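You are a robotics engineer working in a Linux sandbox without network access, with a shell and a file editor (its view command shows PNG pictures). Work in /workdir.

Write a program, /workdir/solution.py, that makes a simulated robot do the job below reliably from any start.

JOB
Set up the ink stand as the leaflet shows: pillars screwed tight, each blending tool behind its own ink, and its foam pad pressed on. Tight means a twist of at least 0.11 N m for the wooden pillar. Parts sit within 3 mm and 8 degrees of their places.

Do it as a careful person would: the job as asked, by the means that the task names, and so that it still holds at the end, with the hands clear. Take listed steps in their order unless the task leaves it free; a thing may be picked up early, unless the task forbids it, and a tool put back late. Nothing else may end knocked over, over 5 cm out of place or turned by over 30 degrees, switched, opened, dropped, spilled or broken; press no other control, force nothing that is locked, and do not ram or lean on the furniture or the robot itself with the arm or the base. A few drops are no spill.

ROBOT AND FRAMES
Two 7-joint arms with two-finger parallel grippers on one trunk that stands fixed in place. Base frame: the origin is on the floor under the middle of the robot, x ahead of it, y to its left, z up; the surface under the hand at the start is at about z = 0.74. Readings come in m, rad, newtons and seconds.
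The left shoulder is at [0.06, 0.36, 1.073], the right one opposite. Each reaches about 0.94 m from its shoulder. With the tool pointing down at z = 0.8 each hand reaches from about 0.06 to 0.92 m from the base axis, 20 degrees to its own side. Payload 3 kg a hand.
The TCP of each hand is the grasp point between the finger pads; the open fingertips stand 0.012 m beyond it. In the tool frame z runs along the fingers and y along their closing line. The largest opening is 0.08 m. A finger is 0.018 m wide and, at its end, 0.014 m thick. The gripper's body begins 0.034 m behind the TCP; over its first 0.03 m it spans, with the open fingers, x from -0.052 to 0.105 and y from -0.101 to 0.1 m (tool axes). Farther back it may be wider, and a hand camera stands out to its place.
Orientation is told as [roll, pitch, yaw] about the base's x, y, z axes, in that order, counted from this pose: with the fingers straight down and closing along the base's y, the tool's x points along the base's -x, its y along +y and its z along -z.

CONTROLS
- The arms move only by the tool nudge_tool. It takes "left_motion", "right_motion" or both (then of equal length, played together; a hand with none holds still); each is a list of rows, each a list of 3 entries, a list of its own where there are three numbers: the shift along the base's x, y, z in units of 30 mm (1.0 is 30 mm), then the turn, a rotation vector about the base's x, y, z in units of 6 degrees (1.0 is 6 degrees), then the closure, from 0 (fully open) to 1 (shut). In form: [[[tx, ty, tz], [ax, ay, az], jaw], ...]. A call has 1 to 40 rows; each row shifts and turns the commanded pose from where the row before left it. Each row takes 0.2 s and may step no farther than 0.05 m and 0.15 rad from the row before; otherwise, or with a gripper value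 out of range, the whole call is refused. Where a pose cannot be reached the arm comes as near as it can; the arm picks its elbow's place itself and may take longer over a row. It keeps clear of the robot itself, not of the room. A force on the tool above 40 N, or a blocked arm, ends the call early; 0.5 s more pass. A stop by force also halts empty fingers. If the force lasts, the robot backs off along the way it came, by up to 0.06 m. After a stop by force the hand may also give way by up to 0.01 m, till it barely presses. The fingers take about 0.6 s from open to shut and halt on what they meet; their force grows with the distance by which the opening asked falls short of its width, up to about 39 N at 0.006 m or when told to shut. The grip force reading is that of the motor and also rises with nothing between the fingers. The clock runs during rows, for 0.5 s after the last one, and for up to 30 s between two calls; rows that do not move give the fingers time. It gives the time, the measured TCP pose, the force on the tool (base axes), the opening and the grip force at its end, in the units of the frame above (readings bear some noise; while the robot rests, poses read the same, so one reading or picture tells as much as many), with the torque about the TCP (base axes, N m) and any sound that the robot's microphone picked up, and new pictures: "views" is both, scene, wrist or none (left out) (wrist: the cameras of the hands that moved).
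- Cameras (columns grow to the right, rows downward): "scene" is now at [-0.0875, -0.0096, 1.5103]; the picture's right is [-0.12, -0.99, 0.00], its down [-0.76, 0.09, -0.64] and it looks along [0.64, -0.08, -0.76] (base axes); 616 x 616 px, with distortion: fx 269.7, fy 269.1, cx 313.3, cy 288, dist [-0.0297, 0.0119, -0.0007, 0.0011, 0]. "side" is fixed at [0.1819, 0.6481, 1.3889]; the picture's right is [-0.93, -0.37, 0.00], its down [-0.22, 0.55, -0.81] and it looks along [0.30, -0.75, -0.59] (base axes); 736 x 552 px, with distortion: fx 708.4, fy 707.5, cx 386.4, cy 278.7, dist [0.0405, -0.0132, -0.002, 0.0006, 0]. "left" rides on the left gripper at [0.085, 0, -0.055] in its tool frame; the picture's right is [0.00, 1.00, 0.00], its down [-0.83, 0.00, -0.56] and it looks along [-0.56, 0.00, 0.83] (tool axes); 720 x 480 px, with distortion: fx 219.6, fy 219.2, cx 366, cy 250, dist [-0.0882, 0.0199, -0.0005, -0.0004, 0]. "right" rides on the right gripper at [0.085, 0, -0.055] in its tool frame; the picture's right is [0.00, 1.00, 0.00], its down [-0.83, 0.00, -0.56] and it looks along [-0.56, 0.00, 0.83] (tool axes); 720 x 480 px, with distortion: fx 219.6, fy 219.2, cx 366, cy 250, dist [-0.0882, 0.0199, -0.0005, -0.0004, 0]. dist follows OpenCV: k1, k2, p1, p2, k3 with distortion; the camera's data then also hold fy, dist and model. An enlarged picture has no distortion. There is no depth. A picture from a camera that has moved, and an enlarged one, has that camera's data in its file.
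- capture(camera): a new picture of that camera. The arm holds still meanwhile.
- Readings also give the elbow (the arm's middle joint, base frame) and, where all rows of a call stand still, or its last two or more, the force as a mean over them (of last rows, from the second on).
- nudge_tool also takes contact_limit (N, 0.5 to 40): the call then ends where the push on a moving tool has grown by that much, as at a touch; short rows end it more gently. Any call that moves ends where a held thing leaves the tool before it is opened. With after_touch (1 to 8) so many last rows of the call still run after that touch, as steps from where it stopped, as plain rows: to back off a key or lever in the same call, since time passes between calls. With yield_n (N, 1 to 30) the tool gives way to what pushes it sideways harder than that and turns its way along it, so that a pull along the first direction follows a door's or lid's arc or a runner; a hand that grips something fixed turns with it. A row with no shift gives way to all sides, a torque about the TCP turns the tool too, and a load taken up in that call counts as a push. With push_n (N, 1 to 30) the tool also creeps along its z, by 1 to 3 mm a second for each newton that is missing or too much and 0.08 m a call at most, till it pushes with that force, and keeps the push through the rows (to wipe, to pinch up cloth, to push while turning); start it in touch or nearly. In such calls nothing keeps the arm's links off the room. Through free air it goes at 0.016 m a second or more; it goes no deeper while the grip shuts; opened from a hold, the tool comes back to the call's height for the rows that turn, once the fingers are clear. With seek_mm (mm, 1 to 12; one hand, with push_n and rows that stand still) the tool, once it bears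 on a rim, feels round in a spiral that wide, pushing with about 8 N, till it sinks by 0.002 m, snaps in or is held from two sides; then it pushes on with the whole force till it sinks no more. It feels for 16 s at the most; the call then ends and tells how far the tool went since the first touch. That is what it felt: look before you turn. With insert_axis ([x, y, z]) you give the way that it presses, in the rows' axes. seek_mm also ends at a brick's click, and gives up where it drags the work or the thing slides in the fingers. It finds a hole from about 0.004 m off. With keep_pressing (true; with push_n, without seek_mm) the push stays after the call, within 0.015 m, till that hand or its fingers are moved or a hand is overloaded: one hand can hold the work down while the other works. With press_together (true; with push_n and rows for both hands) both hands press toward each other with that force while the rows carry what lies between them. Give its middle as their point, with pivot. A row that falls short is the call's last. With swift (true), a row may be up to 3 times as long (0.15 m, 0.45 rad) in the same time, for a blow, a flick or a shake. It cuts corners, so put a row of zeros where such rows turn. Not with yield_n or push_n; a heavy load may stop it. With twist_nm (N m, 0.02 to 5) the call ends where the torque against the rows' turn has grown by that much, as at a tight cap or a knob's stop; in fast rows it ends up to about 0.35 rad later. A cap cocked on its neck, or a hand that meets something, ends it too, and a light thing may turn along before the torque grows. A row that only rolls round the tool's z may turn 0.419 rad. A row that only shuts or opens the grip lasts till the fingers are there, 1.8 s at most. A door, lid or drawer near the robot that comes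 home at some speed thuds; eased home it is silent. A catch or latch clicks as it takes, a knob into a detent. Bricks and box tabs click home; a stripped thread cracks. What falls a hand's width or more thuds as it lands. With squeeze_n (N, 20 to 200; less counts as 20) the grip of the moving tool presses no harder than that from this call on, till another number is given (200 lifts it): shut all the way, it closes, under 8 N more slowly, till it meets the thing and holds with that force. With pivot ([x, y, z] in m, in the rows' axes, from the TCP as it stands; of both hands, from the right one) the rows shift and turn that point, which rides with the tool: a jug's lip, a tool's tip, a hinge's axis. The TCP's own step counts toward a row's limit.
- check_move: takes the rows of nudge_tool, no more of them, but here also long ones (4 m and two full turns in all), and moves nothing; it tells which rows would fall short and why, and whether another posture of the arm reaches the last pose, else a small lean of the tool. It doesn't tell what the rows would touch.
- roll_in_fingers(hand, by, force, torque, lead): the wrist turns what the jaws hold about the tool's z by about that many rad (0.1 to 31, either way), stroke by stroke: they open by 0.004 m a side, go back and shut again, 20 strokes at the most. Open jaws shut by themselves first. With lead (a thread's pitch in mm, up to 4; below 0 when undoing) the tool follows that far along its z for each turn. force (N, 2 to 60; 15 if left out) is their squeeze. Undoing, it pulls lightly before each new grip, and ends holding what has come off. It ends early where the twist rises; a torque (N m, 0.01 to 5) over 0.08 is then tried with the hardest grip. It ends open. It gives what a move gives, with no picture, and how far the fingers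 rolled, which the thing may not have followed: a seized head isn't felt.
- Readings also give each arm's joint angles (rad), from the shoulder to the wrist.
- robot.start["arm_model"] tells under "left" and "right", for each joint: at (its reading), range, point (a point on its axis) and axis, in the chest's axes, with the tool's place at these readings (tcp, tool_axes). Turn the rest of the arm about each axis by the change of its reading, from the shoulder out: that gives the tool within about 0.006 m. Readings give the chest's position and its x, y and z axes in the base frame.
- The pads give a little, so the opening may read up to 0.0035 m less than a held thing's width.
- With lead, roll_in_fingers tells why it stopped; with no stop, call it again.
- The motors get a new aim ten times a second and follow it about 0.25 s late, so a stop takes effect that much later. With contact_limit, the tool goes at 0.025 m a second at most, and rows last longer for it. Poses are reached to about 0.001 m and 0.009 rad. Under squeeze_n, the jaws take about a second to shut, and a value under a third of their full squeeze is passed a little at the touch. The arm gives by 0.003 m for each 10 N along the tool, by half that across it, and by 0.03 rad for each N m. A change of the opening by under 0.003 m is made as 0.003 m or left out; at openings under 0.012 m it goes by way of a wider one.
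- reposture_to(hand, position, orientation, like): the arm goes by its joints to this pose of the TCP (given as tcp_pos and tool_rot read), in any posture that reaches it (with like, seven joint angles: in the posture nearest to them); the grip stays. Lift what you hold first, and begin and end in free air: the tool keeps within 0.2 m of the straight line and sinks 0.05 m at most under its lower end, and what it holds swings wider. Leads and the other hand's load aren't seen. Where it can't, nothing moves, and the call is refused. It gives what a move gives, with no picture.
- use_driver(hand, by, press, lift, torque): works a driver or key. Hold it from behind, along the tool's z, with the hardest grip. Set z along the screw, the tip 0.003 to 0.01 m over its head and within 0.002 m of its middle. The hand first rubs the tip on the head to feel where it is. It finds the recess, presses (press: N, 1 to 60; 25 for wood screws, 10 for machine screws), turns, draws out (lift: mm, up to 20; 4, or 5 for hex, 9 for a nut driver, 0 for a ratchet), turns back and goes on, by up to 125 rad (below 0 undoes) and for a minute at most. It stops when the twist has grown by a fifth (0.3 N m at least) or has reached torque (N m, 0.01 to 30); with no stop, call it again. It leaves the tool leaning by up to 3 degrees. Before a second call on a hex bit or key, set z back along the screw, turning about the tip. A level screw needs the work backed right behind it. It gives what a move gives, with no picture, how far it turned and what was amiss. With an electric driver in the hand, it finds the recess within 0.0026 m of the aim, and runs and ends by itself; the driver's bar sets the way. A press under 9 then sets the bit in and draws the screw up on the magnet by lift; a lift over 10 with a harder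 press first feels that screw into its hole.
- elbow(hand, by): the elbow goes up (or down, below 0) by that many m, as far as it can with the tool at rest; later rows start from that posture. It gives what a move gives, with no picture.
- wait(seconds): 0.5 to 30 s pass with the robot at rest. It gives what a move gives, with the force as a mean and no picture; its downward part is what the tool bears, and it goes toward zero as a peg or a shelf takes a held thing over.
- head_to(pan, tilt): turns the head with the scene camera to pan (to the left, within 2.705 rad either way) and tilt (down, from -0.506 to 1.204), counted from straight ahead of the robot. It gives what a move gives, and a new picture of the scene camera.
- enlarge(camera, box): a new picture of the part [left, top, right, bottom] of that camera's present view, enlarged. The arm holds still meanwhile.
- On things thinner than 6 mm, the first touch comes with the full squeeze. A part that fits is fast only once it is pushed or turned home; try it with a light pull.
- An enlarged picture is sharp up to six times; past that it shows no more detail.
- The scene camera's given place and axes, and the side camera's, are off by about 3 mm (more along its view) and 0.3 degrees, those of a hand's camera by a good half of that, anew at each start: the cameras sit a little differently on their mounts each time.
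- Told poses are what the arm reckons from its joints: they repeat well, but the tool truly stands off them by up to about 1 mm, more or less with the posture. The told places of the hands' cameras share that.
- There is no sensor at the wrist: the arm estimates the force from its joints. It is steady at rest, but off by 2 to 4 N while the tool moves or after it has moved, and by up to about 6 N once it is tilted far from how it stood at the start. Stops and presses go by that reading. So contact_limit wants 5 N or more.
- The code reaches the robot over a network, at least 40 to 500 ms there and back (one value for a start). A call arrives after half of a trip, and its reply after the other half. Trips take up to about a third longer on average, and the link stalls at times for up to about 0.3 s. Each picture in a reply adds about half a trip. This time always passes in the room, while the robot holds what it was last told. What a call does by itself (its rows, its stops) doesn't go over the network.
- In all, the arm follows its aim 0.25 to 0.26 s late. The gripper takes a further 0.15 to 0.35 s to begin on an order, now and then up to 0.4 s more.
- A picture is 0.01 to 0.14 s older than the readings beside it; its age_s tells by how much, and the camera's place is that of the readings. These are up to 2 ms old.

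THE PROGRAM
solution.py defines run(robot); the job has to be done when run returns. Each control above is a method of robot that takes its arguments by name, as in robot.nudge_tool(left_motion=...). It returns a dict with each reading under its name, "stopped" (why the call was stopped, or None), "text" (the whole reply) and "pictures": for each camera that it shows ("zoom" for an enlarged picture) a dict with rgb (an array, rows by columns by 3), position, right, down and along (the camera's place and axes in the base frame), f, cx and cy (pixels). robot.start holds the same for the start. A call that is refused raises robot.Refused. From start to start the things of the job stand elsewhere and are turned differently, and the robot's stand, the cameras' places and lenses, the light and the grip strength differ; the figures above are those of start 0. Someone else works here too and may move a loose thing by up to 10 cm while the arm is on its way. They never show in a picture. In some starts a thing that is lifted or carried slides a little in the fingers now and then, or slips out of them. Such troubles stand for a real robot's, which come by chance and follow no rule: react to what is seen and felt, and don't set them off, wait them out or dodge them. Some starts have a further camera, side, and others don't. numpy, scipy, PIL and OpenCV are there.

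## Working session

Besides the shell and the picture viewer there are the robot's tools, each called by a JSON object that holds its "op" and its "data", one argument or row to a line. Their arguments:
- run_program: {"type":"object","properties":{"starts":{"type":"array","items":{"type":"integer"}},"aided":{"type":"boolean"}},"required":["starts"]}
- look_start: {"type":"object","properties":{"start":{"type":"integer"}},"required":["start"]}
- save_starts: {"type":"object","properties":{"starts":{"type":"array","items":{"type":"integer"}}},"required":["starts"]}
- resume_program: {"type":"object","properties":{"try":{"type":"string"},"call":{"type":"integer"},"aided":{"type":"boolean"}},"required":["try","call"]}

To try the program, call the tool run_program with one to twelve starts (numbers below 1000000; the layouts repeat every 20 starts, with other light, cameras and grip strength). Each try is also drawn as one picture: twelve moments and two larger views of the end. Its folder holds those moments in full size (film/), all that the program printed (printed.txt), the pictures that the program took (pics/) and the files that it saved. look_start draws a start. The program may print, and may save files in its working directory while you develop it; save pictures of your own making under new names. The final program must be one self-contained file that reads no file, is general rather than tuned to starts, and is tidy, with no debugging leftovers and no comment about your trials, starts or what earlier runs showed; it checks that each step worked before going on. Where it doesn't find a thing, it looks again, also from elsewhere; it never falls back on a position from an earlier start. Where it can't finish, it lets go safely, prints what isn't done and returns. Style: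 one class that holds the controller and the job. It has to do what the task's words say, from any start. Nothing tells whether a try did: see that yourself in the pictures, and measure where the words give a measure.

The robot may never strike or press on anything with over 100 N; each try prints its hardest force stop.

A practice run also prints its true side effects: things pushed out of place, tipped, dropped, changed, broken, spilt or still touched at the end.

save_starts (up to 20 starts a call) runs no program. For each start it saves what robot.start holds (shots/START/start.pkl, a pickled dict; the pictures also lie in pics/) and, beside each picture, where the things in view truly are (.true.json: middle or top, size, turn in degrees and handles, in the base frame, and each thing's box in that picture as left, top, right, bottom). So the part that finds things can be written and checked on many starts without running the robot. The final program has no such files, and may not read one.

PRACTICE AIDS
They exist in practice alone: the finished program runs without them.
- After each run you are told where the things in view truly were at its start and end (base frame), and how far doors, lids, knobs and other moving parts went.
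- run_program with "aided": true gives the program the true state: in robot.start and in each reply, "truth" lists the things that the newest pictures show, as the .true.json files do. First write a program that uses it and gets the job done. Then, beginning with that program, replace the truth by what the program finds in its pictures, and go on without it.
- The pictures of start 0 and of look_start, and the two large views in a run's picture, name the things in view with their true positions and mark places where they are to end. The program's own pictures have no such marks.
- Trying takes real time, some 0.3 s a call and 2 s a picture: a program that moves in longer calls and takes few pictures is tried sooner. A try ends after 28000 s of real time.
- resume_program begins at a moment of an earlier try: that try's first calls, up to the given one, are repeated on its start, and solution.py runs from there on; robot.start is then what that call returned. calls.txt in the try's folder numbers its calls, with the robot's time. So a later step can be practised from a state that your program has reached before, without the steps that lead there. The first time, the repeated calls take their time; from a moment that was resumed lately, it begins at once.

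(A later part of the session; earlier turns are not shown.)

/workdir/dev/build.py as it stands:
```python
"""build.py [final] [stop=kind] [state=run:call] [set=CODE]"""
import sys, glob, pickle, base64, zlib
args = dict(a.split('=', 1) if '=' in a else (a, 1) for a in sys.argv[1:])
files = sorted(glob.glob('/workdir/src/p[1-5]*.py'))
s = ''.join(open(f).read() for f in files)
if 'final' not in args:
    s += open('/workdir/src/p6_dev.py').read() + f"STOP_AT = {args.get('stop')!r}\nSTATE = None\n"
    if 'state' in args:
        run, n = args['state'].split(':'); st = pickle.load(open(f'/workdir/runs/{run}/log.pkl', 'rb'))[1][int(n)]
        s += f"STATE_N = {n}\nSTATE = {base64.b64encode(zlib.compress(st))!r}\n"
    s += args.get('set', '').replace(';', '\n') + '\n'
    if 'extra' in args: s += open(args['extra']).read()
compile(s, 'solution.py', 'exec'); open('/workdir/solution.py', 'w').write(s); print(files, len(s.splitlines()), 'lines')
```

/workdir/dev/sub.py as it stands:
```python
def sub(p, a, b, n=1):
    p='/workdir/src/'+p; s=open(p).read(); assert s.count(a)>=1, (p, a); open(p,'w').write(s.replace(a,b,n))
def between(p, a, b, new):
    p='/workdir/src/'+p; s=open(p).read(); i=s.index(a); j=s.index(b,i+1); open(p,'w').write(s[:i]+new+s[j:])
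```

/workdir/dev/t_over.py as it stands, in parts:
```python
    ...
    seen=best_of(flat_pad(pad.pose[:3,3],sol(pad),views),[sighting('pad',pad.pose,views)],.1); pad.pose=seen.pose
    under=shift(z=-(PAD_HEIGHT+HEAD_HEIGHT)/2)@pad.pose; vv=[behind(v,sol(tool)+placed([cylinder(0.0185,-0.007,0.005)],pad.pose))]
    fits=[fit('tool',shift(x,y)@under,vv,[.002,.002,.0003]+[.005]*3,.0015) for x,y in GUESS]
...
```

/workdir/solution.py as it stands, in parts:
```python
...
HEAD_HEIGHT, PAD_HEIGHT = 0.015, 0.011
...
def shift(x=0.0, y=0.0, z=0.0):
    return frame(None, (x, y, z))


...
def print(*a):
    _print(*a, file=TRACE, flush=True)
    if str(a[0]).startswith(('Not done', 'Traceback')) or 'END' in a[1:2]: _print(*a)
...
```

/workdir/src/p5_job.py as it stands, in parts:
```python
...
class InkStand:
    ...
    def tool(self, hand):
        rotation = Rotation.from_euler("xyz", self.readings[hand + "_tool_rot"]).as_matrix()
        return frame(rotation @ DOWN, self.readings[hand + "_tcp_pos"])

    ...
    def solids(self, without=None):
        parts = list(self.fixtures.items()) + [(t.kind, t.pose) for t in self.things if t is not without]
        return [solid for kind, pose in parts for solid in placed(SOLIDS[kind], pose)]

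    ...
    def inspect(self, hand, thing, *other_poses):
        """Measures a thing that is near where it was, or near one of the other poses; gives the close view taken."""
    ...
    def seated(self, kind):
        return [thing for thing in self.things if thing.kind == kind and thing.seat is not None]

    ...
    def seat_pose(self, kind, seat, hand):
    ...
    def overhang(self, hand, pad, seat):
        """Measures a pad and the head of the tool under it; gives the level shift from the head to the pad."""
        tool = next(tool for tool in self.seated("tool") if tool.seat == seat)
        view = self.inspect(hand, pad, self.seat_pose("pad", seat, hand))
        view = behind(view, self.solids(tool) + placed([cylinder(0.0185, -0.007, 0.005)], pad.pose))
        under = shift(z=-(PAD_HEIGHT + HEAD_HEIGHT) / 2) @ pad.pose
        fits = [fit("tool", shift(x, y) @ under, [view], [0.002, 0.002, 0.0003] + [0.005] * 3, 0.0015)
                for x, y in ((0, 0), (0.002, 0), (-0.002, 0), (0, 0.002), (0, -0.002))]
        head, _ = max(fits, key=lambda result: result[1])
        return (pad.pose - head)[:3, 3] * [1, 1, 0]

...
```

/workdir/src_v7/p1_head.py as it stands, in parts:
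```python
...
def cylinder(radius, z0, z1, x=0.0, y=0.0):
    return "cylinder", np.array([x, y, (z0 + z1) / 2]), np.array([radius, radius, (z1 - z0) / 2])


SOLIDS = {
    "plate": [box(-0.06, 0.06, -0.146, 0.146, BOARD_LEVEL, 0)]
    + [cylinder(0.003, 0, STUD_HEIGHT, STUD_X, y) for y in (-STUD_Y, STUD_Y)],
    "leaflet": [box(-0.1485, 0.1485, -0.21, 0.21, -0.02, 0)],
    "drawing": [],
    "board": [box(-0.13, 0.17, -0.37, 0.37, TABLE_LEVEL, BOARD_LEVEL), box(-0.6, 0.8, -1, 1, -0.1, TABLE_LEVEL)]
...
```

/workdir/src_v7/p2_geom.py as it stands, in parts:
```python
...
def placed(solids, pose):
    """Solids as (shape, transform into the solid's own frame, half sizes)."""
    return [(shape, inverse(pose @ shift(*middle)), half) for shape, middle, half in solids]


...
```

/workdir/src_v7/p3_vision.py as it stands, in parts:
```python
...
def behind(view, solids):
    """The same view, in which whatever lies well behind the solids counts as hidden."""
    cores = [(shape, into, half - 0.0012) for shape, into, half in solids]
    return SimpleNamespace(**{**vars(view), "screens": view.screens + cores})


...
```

View /tmp/m.png

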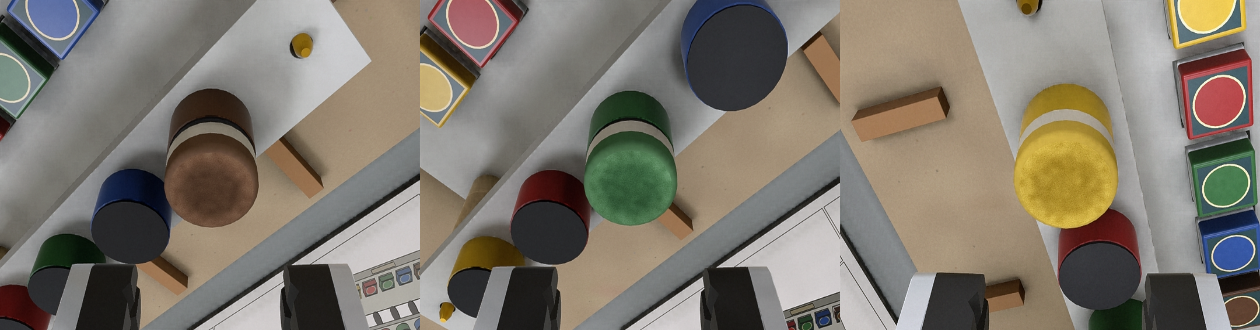

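```bash
cd /workdir && python - <<'EOF'
s=open('dev/t_over.py').read()
s=s.replace("vv=[behind(v,sol(tool)+placed([cylinder(0.0185,-0.007,0.005)],pad.pose))]","vv=[behind(v,[x for t in things if t.kind in('tool','pad') and t is not tool and t is not pad for x in placed(SOLIDS[t.kind],t.pose)]+placed([cylinder(0.0185,-0.007,0.005),cylinder(0.012,-0.09,-0.024)],pad.pose))]")
open('dev/t_over.py','w').write(s)
EOF
for p in "054_start55 054_start52" "054_start79 054_start65"; do for r in $p; do OMP_NUM_THREADS=1 timeout 270 python dev/t_over.py $r > /tmp/o_$r.txt 2>&1 & done; wait; done; for r in 054_start55 054_start52 054_start79 054_start65; do grep -v '^$' /tmp/o_$r.txt | head -5 | sed -E 's/\[[0-9]+ /[/g' | cut -c1-300; echo; done
```

```text
brown: [z48 q0.63 1.1,-1.1|1,-1] [z48 q0.63 1.1,-1.1|1,-1] [z9 q0.68 1.3,-0.9|1,-1] [z9 q0.69 1.3,-0.8|2,-1] [z10 q0.69 1.3,-0.9|2,-1] [z50 q0.56 1.4,-0.9|2,-1] [z9 q0.68 1.3,-0.9|1,-1] [z9 q0.69 1.3,-0.9|1,-1] [z10 q0.68 1.3,-0.9|1,-1] [z50 q0.56 1.3,-1.0|1,-1] 
green: [z49 q0.54 0.7,-0.4|0,0] [z49 q0.54 0.7,-0.4|0,0] [z10 q0.65 0.7,-0.4|0,-1] [z10 q0.65 0.7,-0.4|1,-1] [z10 q0.66 0.8,-0.4|1,-1] [z49 q0.54 0.7,-0.4|1,-1] 
blue: [z50 q0.47 -0.0,-0.7|0,-1] [z50 q0.47 -0.0,-0.7|0,-1] [z11 q0.43 0.0,-0.6|0,0] [z11 q0.43 0.0,-0.4|0,0] [z11 q0.43 -0.0,-0.5|0,0] [z50 q0.46 -0.0,-0.7|0,0] 
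yellow: [z50 q0.44 -0.2,-0.8|0,-1] [z50 q0.44 -0.2,-0.9|0,-1] [z11 q0.61 -0.3,-1.0|-1,-1] [z11 q0.62 -0.3,-1.0|0,-1] [z11 q0.62 -0.3,-1.0|0,-1] [z50 q0.44 -0.3,-0.8|0,-1] 
red: [z50 q0.46 0.1,-0.5|0,0] [z50 q0.46 0.1,-0.5|0,0] [z11 q0.34 0.1,-0.2|0,-1] [z10 q0.38 0.1,-0.3|0,-1] [z11 q0.37 0.1,-0.2|1,-1] [z51 q0.46 0.1,-0.5|1,-1] 

brown: [z50 q0.45 -0.8,1.2|-1,1] [z50 q0.45 -0.8,1.2|-1,1] [z10 q0.61 -0.6,1.2|-1,1] [z10 q0.61 -0.7,1.2|-1,1] [z10 q0.61 -0.6,1.2|-1,1] [z51 q0.47 -0.7,1.1|-1,1] 
green: [z51 q0.42 -0.2,1.3|0,2] [z51 q0.42 -0.2,1.3|0,2] [z10 q0.62 -0.1,1.3|-1,2] [z10 q0.64 -0.1,1.3|0,1] [z10 q0.61 -0.1,1.3|-1,2] [z50 q0.45 -0.1,1.2|-1,2] 
red: [z51 q0.47 0.5,0.4|0,1] [z51 q0.47 0.5,0.4|0,1] [z10 q0.37 0.4,0.3|0,1] [z10 q0.40 0.5,0.1|1,1] [z11 q0.40 0.5,0.3|1,1] [z50 q0.47 0.4,0.5|1,1] 
yellow: [z51 q0.45 -0.5,0.7|-1,1] [z51 q0.45 -0.5,0.7|-1,1] [z10 q0.36 -0.4,0.6|-1,1] [z10 q0.34 -0.4,0.6|0,1] [z9 q0.35 -0.4,0.7|0,1] [z50 q0.47 -0.4,0.7|0,1] 
blue: [z51 q0.42 0.8,1.3|1,2] [z51 q0.42 0.8,1.3|1,2] [z11 q0.31 0.8,1.0|0,2] [z10 q0.30 0.8,1.2|0,2] [z10 q0.32 0.8,1.3|0,2] [z50 q0.45 0.8,1.3|0,2] 

blue: [z50 q0.50 -0.7,0.3|-1,0] [z50 q0.50 -0.7,0.3|-1,0] [z9 q0.67 -0.5,0.1|0,1] [z9 q0.67 -0.5,0.2|-1,1] [z9 q0.67 -0.5,0.1|0,1] [z49 q0.54 -0.5,0.4|0,1] 
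green: [z50 q0.40 0.1,-0.1|0,0] [z50 q0.40 0.1,-0.2|0,0] [z10 q0.65 -0.0,-0.3|0,0] [z9 q0.65 -0.0,-0.4|0,0] [z9 q0.65 -0.1,-0.4|-1,0] [z50 q0.50 -0.0,-0.1|-1,0] 
brown: [z50 q0.49 0.3,0.5|1,1] [z50 q0.50 0.3,0.5|1,1] [z9 q0.67 0.6,0.6|1,0] [z10 q0.66 0.5,0.6|0,0] [z9 q0.64 0.5,0.6|0,0] [z50 q0.47 0.5,0.5|0,0] 
red: [z50 q0.45 0.3,-0.0|1,0] [z50 q0.45 0.3,-0.0|1,0] [z9 q0.35 0.4,-0.1|1,0] [z10 q0.37 0.4,-0.1|0,0] [z10 q0.36 0.4,-0.2|0,0] [z49 q0.54 0.4,0.0|0,0] 
yellow: [z50 q0.54 0.1,0.8|0,1] [z50 q0.54 -0.0,0.8|0,1] [z9 q0.70 -0.1,0.4|0,1] [z9 q0.70 -0.1,0.6|0,1] [z10 q0.70 -0.1,0.6|0,1] [z49 q0.55 -0.1,0.8|0,1] 

green: [z47 q0.52 0.6,-0.3|1,-1] [z47 q0.54 0.6,-0.4|1,-1] [z9 q0.66 0.7,-0.3|1,-1] [z10 q0.67 0.8,-0.3|1,-1] [z9 q0.67 0.8,-0.3|1,-1] [z49 q0.54 0.8,-0.3|1,-1] 
blue: [z49 q0.51 0.4,-0.3|1,-1] [z49 q0.51 0.5,-0.3|1,-1] [z9 q0.65 0.5,-0.3|1,-1] [z10 q0.65 0.5,-0.2|0,-1] [z10 q0.65 0.5,-0.2|0,-1] [z50 q0.51 0.5,-0.3|0,-1] 
red: [z50 q0.40 0.0,0.9|0,1] [z50 q0.40 0.1,0.9|0,1] [z9 q0.32 0.1,0.6|0,1] [z9 q0.31 0.1,0.6|0,1] [z9 q0.31 0.1,0.8|0,1] [z49 q0.43 0.1,0.9|0,1] 
brown: [z50 q0.49 0.3,-0.1|1,0] [z50 q0.49 0.3,-0.1|1,0] [z9 q0.66 0.4,-0.1|0,0] [z9 q0.64 0.4,-0.0|0,0] [z9 q0.66 0.3,-0.1|0,0] [z49 q0.49 0.3,-0.1|0,0] 
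yellow: [z49 q0.47 -0.2,0.5|0,0] [z49 q0.47 -0.1,0.5|0,0] [z10 q0.36 -0.1,0.5|0,0] [z9 q0.36 -0.1,0.4|-1,0] [z9 q0.36 -0.1,0.4|0,0] [z49 q0.49 -0.1,0.5|0,0] 
```

```bash
cd /workdir && cat > /tmp/e4.py <<'EOF'
from sub import *
f='p5_job.py'
sub(f,'''        tool = next(tool for tool in self.seated("tool") if tool.seat == seat)
        view = self.inspect(hand, pad, self.seat_pose("pad", seat, hand))
        view = behind(view, self.solids(tool) + placed([cylinder(0.0185, -0.007, 0.005)], pad.pose))
        under = shift(z=-(PAD_HEIGHT + HEAD_HEIGHT) / 2) @ pad.pose
''','''        view = self.inspect(hand, pad, self.seat_pose("pad", seat, hand))
        rim_and_handle = placed([cylinder(0.0185, -0.007, 0.005), cylinder(0.012, -0.09, -0.024)], pad.pose)
        neighbours = [solid for other in self.seated("tool") + self.seated("pad") if other.seat != seat
                      for solid in placed(SOLIDS[other.kind], other.pose)]
        view, under = behind(view, rim_and_handle + neighbours), shift(z=-(PAD_HEIGHT + HEAD_HEIGHT) / 2) @ pad.pose
''')
EOF
PYTHONPATH=dev python /tmp/e4.py && python dev/build.py final && cat > dev/tidy.py <<'EOF'
import ast,re,collections
src=open('/workdir/solution.py').read(); tree=ast.parse(src)
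words=collections.Counter(re.findall(r'[A-Za-z_]\w*',src))
defs=[n.name for n in ast.walk(tree) if isinstance(n,(ast.FunctionDef,ast.ClassDef))]
defs+=[t.id for n in tree.body if isinstance(n,ast.Assign) for x in n.targets for t in ast.walk(x) if isinstance(t,ast.Name)]
defs+=[a.asname or a.name for n in tree.body if isinstance(n,(ast.Import,ast.ImportFrom)) for a in n.names]
print('unused:',[d for d in defs if words[d]<2])
for f in ast.walk(tree):
    if isinstance(f,ast.FunctionDef):
        st={n.id for n in ast.walk(f) if isinstance(n,ast.Name) and isinstance(n.ctx,ast.Store)}|{a.arg for a in f.args.args}
        ld={n.id for n in ast.walk(f) if isinstance(n,ast.Name) and isinstance(n.ctx,ast.Load)}
        if st-ld-{'_','self'}: print(f.name,st-ld-{'_','self'})
print('long lines:',[i+1 for i,l in enumerate(src.splitlines()) if len(l)>120], 'prints:',src.count('print('), 'open(' in src)
EOF
python dev/tidy.py; OMP_NUM_THREADS=1 timeout 400 python dev/mock.py 0 5 15; cp solution.py dev/final_055.py; rm -rf src_v7; cp -r src src_v7
```

```text
['/workdir/src/p1_head.py', '/workdir/src/p2_geom.py', '/workdir/src/p3_vision.py', '/workdir/src/p4_find.py', '/workdir/src/p4b_hand.py', '/workdir/src/p5_job.py'] 1790 lines
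unused: ['__init__']
long lines: [] prints: 2 False
5 ok 28s 416 calls 59 sweeps 599s: s 
15 ok 55s 606 calls 117 sweeps 877s: s s Setback: the rail had to be shoved clear
```

{"op": "run_program", "data": {
  "starts": [94,95,96,97]
}}

```text
start 94: the program ran to its end; ended at 1187 s after 686 calls; force stops 0; side effects: none; picture: runs/055_start94/film.png
truly, at the start (base frame, m): five hole rail middle [0.705, 0.07, 0.764], turned -90.0 degrees; brown ink cube middle [0.461, -0.234, 0.76], turned 79.0 degrees; brown blending tool middle [0.64, 0.325, 0.793], turned -90.0 degrees; brown foam pad middle [0.555, 0.34, 0.755], turned -90.0 degrees; blue ink cube middle [0.476, -0.043, 0.76], turned -176.0 degrees; blue blending tool middle [0.7, 0.3, 0.793], turned -90.0 degrees; blue foam pad middle [0.485, 0.37, 0.755], turned -90.0 degrees; green ink cube middle [0.431, -0.292, 0.756], turned 58.0 degrees; green blending tool middle [0.7, 0.35, 0.793], turned -90.0 degrees; green foam pad middle [0.536, 0.389, 0.755], turned -96.0 degrees; red ink cube middle [0.637, -0.116, 0.76], turned 176.0 degrees; red blending tool middle [0.64, 0.375, 0.793], turned -90.0 degrees; red foam pad middle [0.465, 0.3, 0.755], turned -89.0 degrees; yellow ink cube middle [0.702, -0.29, 0.76], turned -44.0 degrees; yellow blending tool middle [0.7, 0.4, 0.793], turned -90.0 degrees; yellow foam pad middle [0.555, 0.28, 0.755], turned -90.0 degrees
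truly, at the end (base frame, m): five hole rail middle [0.605, 0.069, 0.838], turned -90.0 degrees; brown ink cube middle [0.543, 0.158, 0.771], turned 0.0 degrees; brown blending tool middle [0.605, 0.157, 0.824], turned -90.0 degrees; brown foam pad middle [0.605, 0.158, 0.863], turned -135.0 degrees; blue ink cube middle [0.544, 0.114, 0.771], turned 180.0 degrees; blue blending tool middle [0.605, 0.114, 0.824], turned -89.0 degrees; blue foam pad middle [0.605, 0.114, 0.863], turned -89.0 degrees; green ink cube middle [0.544, 0.07, 0.771], turned 90.0 degrees; green blending tool middle [0.605, 0.069, 0.824], turned -89.0 degrees; green foam pad middle [0.606, 0.069, 0.863], turned -107.0 degrees; red ink cube middle [0.543, 0.026, 0.771], turned 90.0 degrees; red blending tool middle [0.605, 0.025, 0.824], turned -89.0 degrees; red foam pad middle [0.606, 0.026, 0.863], turned -89.0 degrees; yellow ink cube middle [0.544, -0.018, 0.771], turned -90.0 degrees; yellow blending tool middle [0.605, -0.018, 0.824], turned -90.0 degrees; yellow foam pad middle [0.605, -0.018, 0.863], turned -135.0 degrees
Setback: stopped in row 3 (right hand): the held thing left the tool; the commanded pose is now the measured one

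start 95: the program ran to its end; ended at 1403 s after 714 calls; force stops 0; side effects: none; picture: runs/055_start95/film.png
truly, at the start (base frame, m): five hole rail middle [0.555, 0.02, 0.764], turned -90.0 degrees; brown ink cube middle [0.462, -0.348, 0.76], turned 34.0 degrees; brown blending tool middle [0.49, 0.275, 0.793], turned -90.0 degrees; brown foam pad middle [0.405, 0.29, 0.755], turned -90.0 degrees; blue ink cube middle [0.3, -0.328, 0.76], turned -169.0 degrees; blue blending tool middle [0.55, 0.25, 0.793], turned -90.0 degrees; blue foam pad middle [0.344, 0.313, 0.755], turned -9.0 degrees; green ink cube middle [0.498, -0.182, 0.76], turned -22.0 degrees; green blending tool middle [0.55, 0.3, 0.793], turned -90.0 degrees; green foam pad middle [0.405, 0.35, 0.755], turned -90.0 degrees; red ink cube middle [0.315, -0.102, 0.76], turned -131.0 degrees; red blending tool middle [0.49, 0.325, 0.793], turned -90.0 degrees; red foam pad middle [0.335, 0.26, 0.755], turned -90.0 degrees; yellow ink cube middle [0.41, -0.33, 0.76], turned 94.0 degrees; yellow blending tool middle [0.55, 0.35, 0.793], turned -90.0 degrees; yellow foam pad middle [0.424, 0.211, 0.755], turned 127.0 degrees
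truly, at the end (base frame, m): five hole rail middle [0.455, 0.02, 0.838], turned -90.0 degrees; brown ink cube middle [0.393, 0.109, 0.771], turned -90.0 degrees; brown blending tool middle [0.455, 0.108, 0.824], turned -91.0 degrees; brown foam pad middle [0.455, 0.108, 0.863], turned -132.0 degrees; blue ink cube middle [0.393, 0.064, 0.771], turned -90.0 degrees; blue blending tool middle [0.455, 0.065, 0.824], turned -90.0 degrees; blue foam pad middle [0.455, 0.064, 0.863], turned 0.0 degrees; green ink cube middle [0.393, 0.02, 0.771], turned -90.0 degrees; green blending tool middle [0.456, 0.02, 0.824], turned -90.0 degrees; green foam pad middle [0.455, 0.021, 0.863], turned -107.0 degrees; red ink cube middle [0.393, -0.023, 0.771], turned -90.0 degrees; red blending tool middle [0.455, -0.024, 0.824], turned -90.0 degrees; red foam pad middle [0.455, -0.024, 0.863], turned -93.0 degrees; yellow ink cube middle [0.393, -0.068, 0.771], turned -90.0 degrees; yellow blending tool middle [0.455, -0.068, 0.824], turned -90.0 degrees; yellow foam pad middle [0.454, -0.067, 0.863], turned 94.0 degrees
Setback: stopped in row 4 (right hand): the held thing left the tool; the commanded pose is now the measured one

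start 96: the program ran to its end; ended at 1149 s after 652 calls; force stops 0; side effects: none; picture: runs/055_start96/film.png
truly, at the start (base frame, m): five hole rail middle [0.555, -0.08, 0.764], turned -90.0 degrees; brown ink cube middle [0.315, -0.008, 0.76], turned 134.0 degrees; brown blending tool middle [0.49, 0.175, 0.793], turned -90.0 degrees; brown foam pad middle [0.405, 0.19, 0.755], turned -90.0 degrees; blue ink cube middle [0.332, -0.198, 0.76], turned 16.0 degrees; blue blending tool middle [0.55, 0.15, 0.793], turned -90.0 degrees; blue foam pad middle [0.334, 0.21, 0.755], turned -52.0 degrees; green ink cube middle [0.352, -0.44, 0.76], turned -127.0 degrees; green blending tool middle [0.55, 0.2, 0.793], turned -90.0 degrees; green foam pad middle [0.405, 0.25, 0.755], turned -90.0 degrees; red ink cube middle [0.282, -0.273, 0.756], turned -141.0 degrees; red blending tool middle [0.49, 0.225, 0.793], turned -90.0 degrees; red foam pad middle [0.335, 0.16, 0.755], turned -90.0 degrees; yellow ink cube middle [0.287, -0.062, 0.757], turned -114.0 degrees; yellow blending tool middle [0.55, 0.25, 0.793], turned -90.0 degrees; yellow foam pad middle [0.405, 0.13, 0.755], turned -90.0 degrees
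truly, at the end (base frame, m): five hole rail middle [0.456, -0.081, 0.838], turned -90.0 degrees; brown ink cube middle [0.392, 0.008, 0.771], turned -89.0 degrees; brown blending tool middle [0.456, 0.007, 0.824], turned -89.0 degrees; brown foam pad middle [0.456, 0.008, 0.863], turned -135.0 degrees; blue ink cube middle [0.393, -0.037, 0.771], turned -180.0 degrees; blue blending tool middle [0.456, -0.036, 0.824], turned -89.0 degrees; blue foam pad middle [0.456, -0.036, 0.863], turned -55.0 degrees; green ink cube middle [0.392, -0.08, 0.771], turned 90.0 degrees; green blending tool middle [0.456, -0.08, 0.824], turned -90.0 degrees; green foam pad middle [0.457, -0.08, 0.863], turned -110.0 degrees; red ink cube middle [0.394, -0.124, 0.771], turned 0.0 degrees; red blending tool middle [0.455, -0.124, 0.824], turned -90.0 degrees; red foam pad middle [0.455, -0.124, 0.863], turned -91.0 degrees; yellow ink cube middle [0.393, -0.168, 0.771], turned 90.0 degrees; yellow blending tool middle [0.455, -0.168, 0.824], turned -90.0 degrees; yellow foam pad middle [0.455, -0.168, 0.863], turned -135.0 degrees

start 97: the program ran to its end; ended at 1223 s after 698 calls; force stops 0; side effects: none; picture: runs/055_start97/film.png
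truly, at the start (base frame, m): five hole rail middle [0.705, -0.03, 0.764], turned -90.0 degrees; brown ink cube middle [0.432, -0.001, 0.756], turned 28.0 degrees; brown blending tool middle [0.64, 0.225, 0.793], turned -90.0 degrees; brown foam pad middle [0.555, 0.24, 0.755], turned -90.0 degrees; blue ink cube middle [0.646, -0.388, 0.76], turned -102.0 degrees; blue blending tool middle [0.7, 0.2, 0.793], turned -90.0 degrees; blue foam pad middle [0.485, 0.27, 0.755], turned -90.0 degrees; green ink cube middle [0.435, -0.247, 0.756], turned 0.0 degrees; green blending tool middle [0.7, 0.25, 0.793], turned -90.0 degrees; green foam pad middle [0.555, 0.3, 0.755], turned -90.0 degrees; red ink cube middle [0.513, -0.385, 0.76], turned -40.0 degrees; red blending tool middle [0.64, 0.275, 0.793], turned -90.0 degrees; red foam pad middle [0.485, 0.21, 0.755], turned -90.0 degrees; yellow ink cube middle [0.612, -0.258, 0.76], turned -60.0 degrees; yellow blending tool middle [0.7, 0.3, 0.793], turned -90.0 degrees; yellow foam pad middle [0.555, 0.18, 0.755], turned -90.0 degrees
truly, at the end (base frame, m): five hole rail middle [0.605, -0.03, 0.838], turned -90.0 degrees; brown ink cube middle [0.543, 0.057, 0.771], turned 180.0 degrees; brown blending tool middle [0.605, 0.059, 0.824], turned -90.0 degrees; brown foam pad middle [0.605, 0.059, 0.863], turned -135.0 degrees; blue ink cube middle [0.543, 0.014, 0.771], turned -91.0 degrees; blue blending tool middle [0.605, 0.014, 0.824], turned -90.0 degrees; blue foam pad middle [0.604, 0.015, 0.863], turned -89.0 degrees; green ink cube middle [0.543, -0.03, 0.771], turned 180.0 degrees; green blending tool middle [0.604, -0.029, 0.824], turned -89.0 degrees; green foam pad middle [0.604, -0.028, 0.863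], turned -104.0 degrees; red ink cube middle [0.544, -0.075, 0.771], turned -91.0 degrees; red blending tool middle [0.605, -0.073, 0.824], turned -91.0 degrees; red foam pad middle [0.605, -0.073, 0.863], turned -90.0 degrees; yellow ink cube middle [0.543, -0.119, 0.771], turned -90.0 degrees; yellow blending tool middle [0.606, -0.118, 0.824], turned -91.0 degrees; yellow foam pad middle [0.605, -0.117, 0.863], turned -126.0 degrees
```

```bash
cd /workdir; ls runs/055_start94; python -c "
from PIL import Image
i=Image.open('runs/055_start94/film.png'); print(i.size)"
```

```text
calls.txt
film
film.png
pics
printed.txt
solution.py
(1280, 1000)
```

View /workdir/runs/055_start94/film.png

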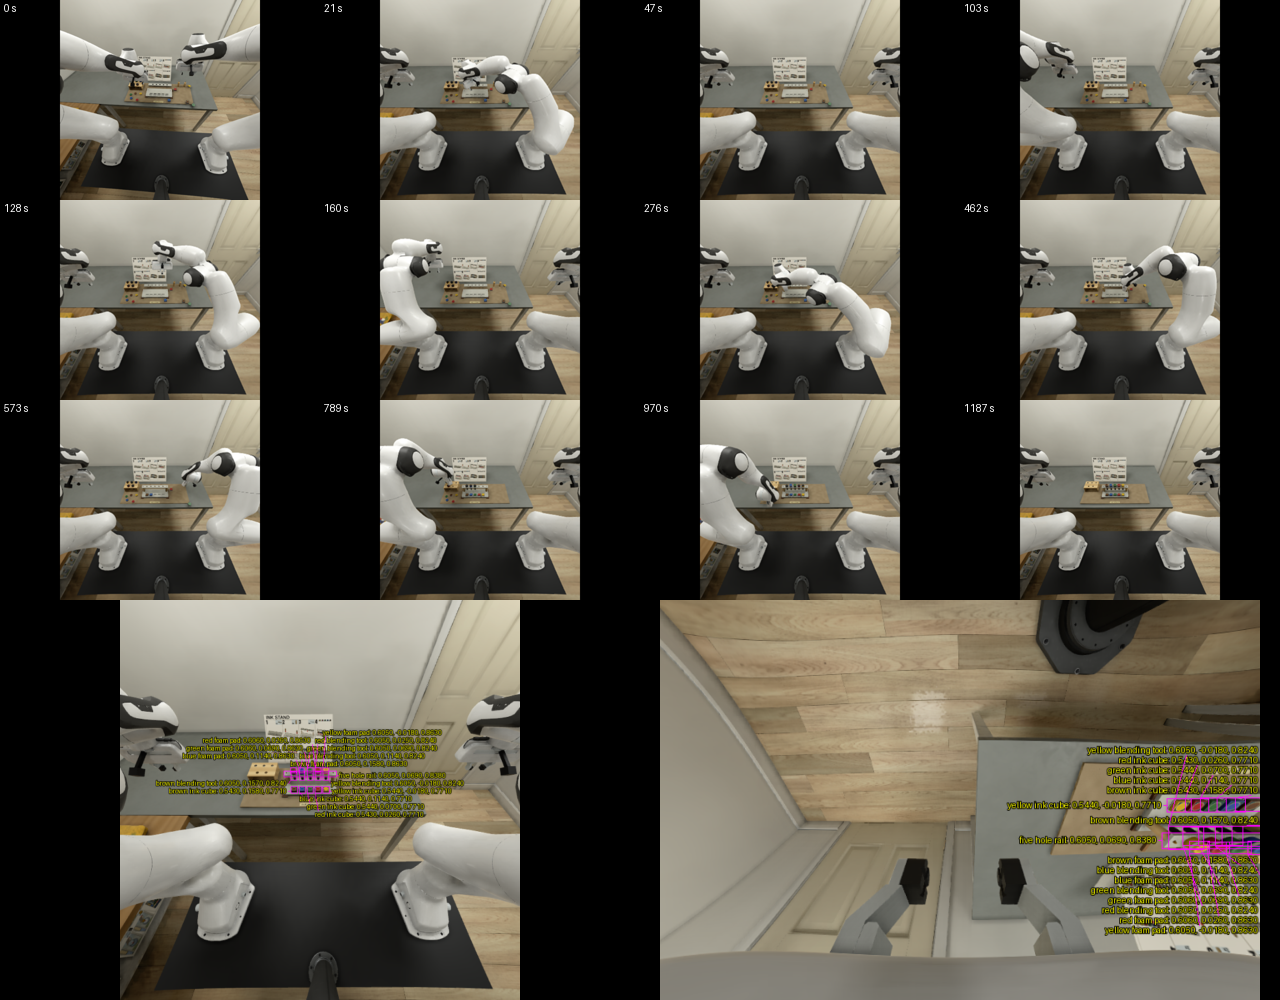

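```bash
cd /workdir; cmp solution.py dev/final_055.py && echo same; wc -l solution.py
```

```text
same
1790 solution.py
```

{"op": "run_program", "data": {
  "starts": [98,99,100,101,102,103]
}}

```text
start 98: the program ran to its end; ended at 1377 s after 710 calls; force stops 0; side effects: none; picture: runs/056_start98/film.png
truly, at the start (base frame, m): five hole rail middle [0.555, -0.08, 0.764], turned -90.0 degrees; brown ink cube middle [0.339, -0.265, 0.76], turned 109.0 degrees; brown blending tool middle [0.49, 0.175, 0.793], turned -90.0 degrees; brown foam pad middle [0.405, 0.19, 0.755], turned -90.0 degrees; blue ink cube middle [0.302, -0.329, 0.76], turned 82.0 degrees; blue blending tool middle [0.55, 0.15, 0.793], turned -90.0 degrees; blue foam pad middle [0.335, 0.22, 0.755], turned -90.0 degrees; green ink cube middle [0.457, -0.461, 0.756], turned -30.0 degrees; green blending tool middle [0.55, 0.2, 0.793], turned -90.0 degrees; green foam pad middle [0.405, 0.25, 0.755], turned -90.0 degrees; red ink cube middle [0.467, -0.283, 0.76], turned 135.0 degrees; red blending tool middle [0.49, 0.225, 0.793], turned -90.0 degrees; red foam pad middle [0.335, 0.16, 0.755], turned -90.0 degrees; yellow ink cube middle [0.299, -0.199, 0.76], turned -58.0 degrees; yellow blending tool middle [0.55, 0.25, 0.793], turned -90.0 degrees; yellow foam pad middle [0.405, 0.13, 0.755], turned -90.0 degrees
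truly, at the end (base frame, m): five hole rail middle [0.455, -0.081, 0.838], turned -90.0 degrees; brown ink cube middle [0.394, 0.007, 0.771], turned 180.0 degrees; brown blending tool middle [0.454, 0.008, 0.824], turned -90.0 degrees; brown foam pad middle [0.454, 0.008, 0.863], turned -135.0 degrees; blue ink cube middle [0.393, -0.036, 0.771], turned -180.0 degrees; blue blending tool middle [0.454, -0.036, 0.824], turned -90.0 degrees; blue foam pad middle [0.454, -0.036, 0.863], turned -90.0 degrees; green ink cube middle [0.394, -0.081, 0.771], turned -90.0 degrees; green blending tool middle [0.455, -0.08, 0.824], turned -90.0 degrees; green foam pad middle [0.455, -0.08, 0.863], turned -105.0 degrees; red ink cube middle [0.393, -0.124, 0.771], turned 90.0 degrees; red blending tool middle [0.455, -0.124, 0.824], turned -90.0 degrees; red foam pad middle [0.455, -0.123, 0.863], turned -91.0 degrees; yellow ink cube middle [0.393, -0.168, 0.771], turned 0.0 degrees; yellow blending tool middle [0.456, -0.168, 0.824], turned -90.0 degrees; yellow foam pad middle [0.456, -0.168, 0.863], turned -135.0 degrees

start 99: the program ran to its end; ended at 1399 s after 785 calls; force stops 0; side effects: none; picture: runs/056_start99/film.png
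truly, at the start (base frame, m): five hole rail middle [0.555, -0.03, 0.764], turned -90.0 degrees; brown ink cube middle [0.469, -0.41, 0.756], turned 90.0 degrees; brown blending tool middle [0.49, 0.225, 0.793], turned -90.0 degrees; brown foam pad middle [0.417, 0.258, 0.755], turned 44.0 degrees; blue ink cube middle [0.305, -0.408, 0.758], turned 144.0 degrees; blue blending tool middle [0.55, 0.2, 0.793], turned -90.0 degrees; blue foam pad middle [0.335, 0.27, 0.755], turned -90.0 degrees; green ink cube middle [0.446, -0.337, 0.76], turned 88.0 degrees; green blending tool middle [0.55, 0.25, 0.793], turned -90.0 degrees; green foam pad middle [0.419, 0.318, 0.755], turned 83.0 degrees; red ink cube middle [0.318, -0.169, 0.76], turned 58.0 degrees; red blending tool middle [0.49, 0.275, 0.793], turned -90.0 degrees; red foam pad middle [0.335, 0.21, 0.755], turned -90.0 degrees; yellow ink cube middle [0.469, -0.282, 0.76], turned -98.0 degrees; yellow blending tool middle [0.55, 0.3, 0.793], turned -90.0 degrees; yellow foam pad middle [0.415, 0.17, 0.755], turned 26.0 degrees
truly, at the end (base frame, m): five hole rail middle [0.455, -0.03, 0.838], turned -90.0 degrees; brown ink cube middle [0.394, 0.058, 0.771], turned 0.0 degrees; brown blending tool middle [0.455, 0.058, 0.824], turned -91.0 degrees; brown foam pad middle [0.455, 0.057, 0.863], turned 13.0 degrees; blue ink cube middle [0.394, 0.013, 0.771], turned 0.0 degrees; blue blending tool middle [0.455, 0.013, 0.824], turned -90.0 degrees; blue foam pad middle [0.455, 0.013, 0.863], turned -90.0 degrees; green ink cube middle [0.393, -0.03, 0.771], turned 0.0 degrees; green blending tool middle [0.455, -0.031, 0.824], turned -91.0 degrees; green foam pad middle [0.456, -0.03, 0.863], turned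 52.0 degrees; red ink cube middle [0.394, -0.075, 0.771], turned 90.0 degrees; red blending tool middle [0.454, -0.074, 0.824], turned -90.0 degrees; red foam pad middle [0.454, -0.074, 0.863], turned -131.0 degrees; yellow ink cube middle [0.394, -0.119, 0.771], turned -89.0 degrees; yellow blending tool middle [0.454, -0.118, 0.824], turned -90.0 degrees; yellow foam pad middle [0.456, -0.119, 0.863], turned 3.0 degrees
Setback: stopped (right hand): the held thing left the tool; the commanded pose is now the measured one
Setback: stopped (right hand): the held thing left the tool; the commanded pose is now the measured one
Setback: the pad is not where it was

start 100: the program ran to its end; ended at 1321 s after 647 calls; force stops 0; side effects: none; picture: runs/056_start100/film.png
truly, at the start (base frame, m): five hole rail middle [0.655, -0.08, 0.764], turned -90.0 degrees; brown ink cube middle [0.38, -0.335, 0.755], turned -170.0 degrees; brown blending tool middle [0.59, 0.175, 0.793], turned -90.0 degrees; brown foam pad middle [0.505, 0.19, 0.755], turned -90.0 degrees; blue ink cube middle [0.38, -0.217, 0.755], turned -93.0 degrees; blue blending tool middle [0.65, 0.15, 0.793], turned -90.0 degrees; blue foam pad middle [0.435, 0.22, 0.755], turned -90.0 degrees; green ink cube middle [0.567, -0.396, 0.76], turned -127.0 degrees; green blending tool middle [0.65, 0.2, 0.793], turned -90.0 degrees; green foam pad middle [0.505, 0.25, 0.755], turned -90.0 degrees; red ink cube middle [0.443, -0.263, 0.76], turned -93.0 degrees; red blending tool middle [0.59, 0.225, 0.793], turned -90.0 degrees; red foam pad middle [0.435, 0.16, 0.755], turned -90.0 degrees; yellow ink cube middle [0.399, -0.445, 0.76], turned -79.0 degrees; yellow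 blending tool middle [0.65, 0.25, 0.793], turned -90.0 degrees; yellow foam pad middle [0.525, 0.118, 0.755], turned 101.0 degrees
truly, at the end (base frame, m): five hole rail middle [0.555, -0.081, 0.838], turned -90.0 degrees; brown ink cube middle [0.493, 0.007, 0.771], turned -1.0 degrees; brown blending tool middle [0.555, 0.007, 0.824], turned -90.0 degrees; brown foam pad middle [0.556, 0.007, 0.863], turned -135.0 degrees; blue ink cube middle [0.492, -0.036, 0.771], turned 90.0 degrees; blue blending tool middle [0.555, -0.036, 0.824], turned -90.0 degrees; blue foam pad middle [0.555, -0.037, 0.863], turned -90.0 degrees; green ink cube middle [0.493, -0.08, 0.771], turned 90.0 degrees; green blending tool middle [0.554, -0.081, 0.824], turned -90.0 degrees; green foam pad middle [0.554, -0.081, 0.863], turned -106.0 degrees; red ink cube middle [0.493, -0.125, 0.771], turned -90.0 degrees; red blending tool middle [0.556, -0.126, 0.824], turned -90.0 degrees; red foam pad middle [0.555, -0.124, 0.863], turned -90.0 degrees; yellow ink cube middle [0.492, -0.168, 0.771], turned 180.0 degrees; yellow blending tool middle [0.555, -0.169, 0.824], turned -91.0 degrees; yellow foam pad middle [0.554, -0.167, 0.863], turned 71.0 degrees

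start 101: the program ran to its end; ended at 1363 s after 673 calls; force stops 0; side effects: none; picture: runs/056_start101/film.png
truly, at the start (base frame, m): five hole rail middle [0.655, -0.03, 0.764], turned -90.0 degrees; brown ink cube middle [0.422, -0.095, 0.76], turned 153.0 degrees; brown blending tool middle [0.59, 0.225, 0.793], turned -90.0 degrees; brown foam pad middle [0.505, 0.24, 0.755], turned -90.0 degrees; blue ink cube middle [0.552, -0.304, 0.76], turned 82.0 degrees; blue blending tool middle [0.65, 0.2, 0.793], turned -90.0 degrees; blue foam pad middle [0.435, 0.27, 0.755], turned -90.0 degrees; green ink cube middle [0.574, -0.36, 0.76], turned 72.0 degrees; green blending tool middle [0.65, 0.25, 0.793], turned -90.0 degrees; green foam pad middle [0.505, 0.3, 0.755], turned -90.0 degrees; red ink cube middle [0.384, -0.329, 0.756], turned -60.0 degrees; red blending tool middle [0.59, 0.275, 0.793], turned -90.0 degrees; red foam pad middle [0.435, 0.21, 0.755], turned -90.0 degrees; yellow ink cube middle [0.628, -0.278, 0.76], turned 105.0 degrees; yellow blending tool middle [0.65, 0.3, 0.793], turned -90.0 degrees; yellow foam pad middle [0.505, 0.18, 0.755], turned -90.0 degrees
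truly, at the end (base frame, m): five hole rail middle [0.555, -0.031, 0.838], turned -90.0 degrees; brown ink cube middle [0.493, 0.058, 0.771], turned 90.0 degrees; brown blending tool middle [0.555, 0.057, 0.824], turned -90.0 degrees; brown foam pad middle [0.555, 0.057, 0.863], turned -135.0 degrees; blue ink cube middle [0.493, 0.013, 0.771], turned 90.0 degrees; blue blending tool middle [0.554, 0.013, 0.824], turned -90.0 degrees; blue foam pad middle [0.555, 0.013, 0.863], turned -90.0 degrees; green ink cube middle [0.494, -0.03, 0.771], turned 0.0 degrees; green blending tool middle [0.555, -0.031, 0.824], turned -90.0 degrees; green foam pad middle [0.555, -0.031, 0.863], turned -109.0 degrees; red ink cube middle [0.493, -0.074, 0.771], turned 90.0 degrees; red blending tool middle [0.554, -0.075, 0.824], turned -90.0 degrees; red foam pad middle [0.554, -0.075, 0.863], turned -90.0 degrees; yellow ink cube middle [0.493, -0.118, 0.771], turned 90.0 degrees; yellow blending tool middle [0.554, -0.118, 0.824], turned -90.0 degrees; yellow foam pad middle [0.555, -0.118, 0.863], turned -135.0 degrees

start 102: the program ran to its end; ended at 1288 s after 626 calls; force stops 0; side effects: none; picture: runs/056_start102/film.png
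truly, at the start (base frame, m): five hole rail middle [0.705, 0.02, 0.764], turned -90.0 degrees; brown ink cube middle [0.584, -0.163, 0.76], turned 100.0 degrees; brown blending tool middle [0.64, 0.275, 0.793], turned -90.0 degrees; brown foam pad middle [0.555, 0.29, 0.755], turned -90.0 degrees; blue ink cube middle [0.466, -0.159, 0.76], turned -51.0 degrees; blue blending tool middle [0.7, 0.25, 0.793], turned -90.0 degrees; blue foam pad middle [0.485, 0.32, 0.755], turned -90.0 degrees; green ink cube middle [0.432, -0.259, 0.755], turned -2.0 degrees; green blending tool middle [0.7, 0.3, 0.793], turned -90.0 degrees; green foam pad middle [0.555, 0.35, 0.755], turned -90.0 degrees; red ink cube middle [0.543, -0.25, 0.76], turned -77.0 degrees; red blending tool middle [0.64, 0.325, 0.793], turned -90.0 degrees; red foam pad middle [0.485, 0.26, 0.755], turned -90.0 degrees; yellow ink cube middle [0.667, -0.162, 0.76], turned -90.0 degrees; yellow blending tool middle [0.7, 0.35, 0.793], turned -90.0 degrees; yellow foam pad middle [0.548, 0.224, 0.755], turned -166.0 degrees
truly, at the end (base frame, m): five hole rail middle [0.605, 0.019, 0.838], turned -90.0 degrees; brown ink cube middle [0.543, 0.107, 0.771], turned 0.0 degrees; brown blending tool middle [0.605, 0.107, 0.824], turned -90.0 degrees; brown foam pad middle [0.606, 0.107, 0.863], turned -90.0 degrees; blue ink cube middle [0.543, 0.064, 0.771], turned 180.0 degrees; blue blending tool middle [0.606, 0.063, 0.824], turned -91.0 degrees; blue foam pad middle [0.606, 0.063, 0.863], turned -91.0 degrees; green ink cube middle [0.543, 0.02, 0.771], turned -180.0 degrees; green blending tool middle [0.605, 0.02, 0.824], turned -90.0 degrees; green foam pad middle [0.606, 0.02, 0.863],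 turned -105.0 degrees; red ink cube middle [0.543, -0.025, 0.771], turned -90.0 degrees; red blending tool middle [0.605, -0.024, 0.824], turned -90.0 degrees; red foam pad middle [0.606, -0.024, 0.863], turned -90.0 degrees; yellow ink cube middle [0.543, -0.068, 0.771], turned -180.0 degrees; yellow blending tool middle [0.605, -0.068, 0.824], turned -91.0 degrees; yellow foam pad middle [0.605, -0.066, 0.863], turned 162.0 degrees

start 103: the program ran to its end; ended at 1174 s after 659 calls; force stops 0; side effects: none; picture: runs/056_start103/film.png
truly, at the start (base frame, m): five hole rail middle [0.655, 0.02, 0.764], turned -90.0 degrees; brown ink cube middle [0.409, 0.081, 0.76], turned 151.0 degrees; brown blending tool middle [0.59, 0.275, 0.793], turned -90.0 degrees; brown foam pad middle [0.505, 0.29, 0.755], turned -90.0 degrees; blue ink cube middle [0.381, 0.006, 0.755], turned -84.0 degrees; blue blending tool middle [0.65, 0.25, 0.793], turned -90.0 degrees; blue foam pad middle [0.435, 0.32, 0.755], turned -90.0 degrees; green ink cube middle [0.384, -0.145, 0.757], turned 52.0 degrees; green blending tool middle [0.65, 0.3, 0.793], turned -90.0 degrees; green foam pad middle [0.514, 0.359, 0.755], turned 73.0 degrees; red ink cube middle [0.676, -0.341, 0.76], turned 54.0 degrees; red blending tool middle [0.59, 0.325, 0.793], turned -90.0 degrees; red foam pad middle [0.426, 0.272, 0.755], turned -15.0 degrees; yellow ink cube middle [0.558, -0.319, 0.76], turned -147.0 degrees; yellow blending tool middle [0.65, 0.35, 0.793], turned -90.0 degrees; yellow foam pad middle [0.505, 0.23, 0.755], turned -90.0 degrees
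truly, at the end (base frame, m): five hole rail middle [0.555, 0.019, 0.838], turned -90.0 degrees; brown ink cube middle [0.493, 0.108, 0.771], turned 90.0 degrees; brown blending tool middle [0.554, 0.108, 0.824], turned -90.0 degrees; brown foam pad middle [0.554, 0.107, 0.863], turned -135.0 degrees; blue ink cube middle [0.494, 0.064, 0.771], turned 90.0 degrees; blue blending tool middle [0.554, 0.064, 0.824], turned -89.0 degrees; blue foam pad middle [0.555, 0.064, 0.863], turned -89.0 degrees; green ink cube middle [0.494, 0.02, 0.771], turned 180.0 degrees; green blending tool middle [0.555, 0.02, 0.824], turned -91.0 degrees; green foam pad middle [0.555, 0.019, 0.863], turned 71.0 degrees; red ink cube middle [0.494, -0.025, 0.771], turned 90.0 degrees; red blending tool middle [0.555, -0.024, 0.824], turned -95.0 degrees; red foam pad middle [0.555, -0.023, 0.863], turned -9.0 degrees; yellow ink cube middle [0.494, -0.068, 0.771], turned 90.0 degrees; yellow blending tool middle [0.554, -0.068, 0.824], turned -90.0 degrees; yellow foam pad middle [0.554, -0.067, 0.863], turned -135.0 degrees
```

```bash
cd /workdir; cmp solution.py dev/final_055.py && echo same; for r in runs/055_start9* runs/056_start*; do echo "== $r"; cat $r/printed.txt | head -20; ls $r | tr '\n' ' '; echo; done
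```

```text
same
== runs/055_start94
Setback: stopped in row 3 (right hand): the held thing left the tool; the commanded pose is now the measured one
calls.txt film film.png pics printed.txt solution.py 
== runs/055_start95
Setback: stopped in row 4 (right hand): the held thing left the tool; the commanded pose is now the measured one
calls.txt film film.png pics printed.txt solution.py 
== runs/055_start96
calls.txt film film.png pics printed.txt solution.py 
== runs/055_start97
calls.txt film film.png pics printed.txt solution.py 
== runs/056_start100
calls.txt film film.png pics printed.txt solution.py 
== runs/056_start101
calls.txt film film.png pics printed.txt solution.py 
== runs/056_start102
calls.txt film film.png pics printed.txt solution.py 
== runs/056_start103
calls.txt film film.png pics printed.txt solution.py 
== runs/056_start98
calls.txt film film.png pics printed.txt solution.py 
== runs/056_start99
Setback: stopped (right hand): the held thing left the tool; the commanded pose is now the measured one
Setback: stopped (right hand): the held thing left the tool; the commanded pose is now the measured one
Setback: the pad is not where it was
calls.txt film film.png pics printed.txt solution.py 
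```

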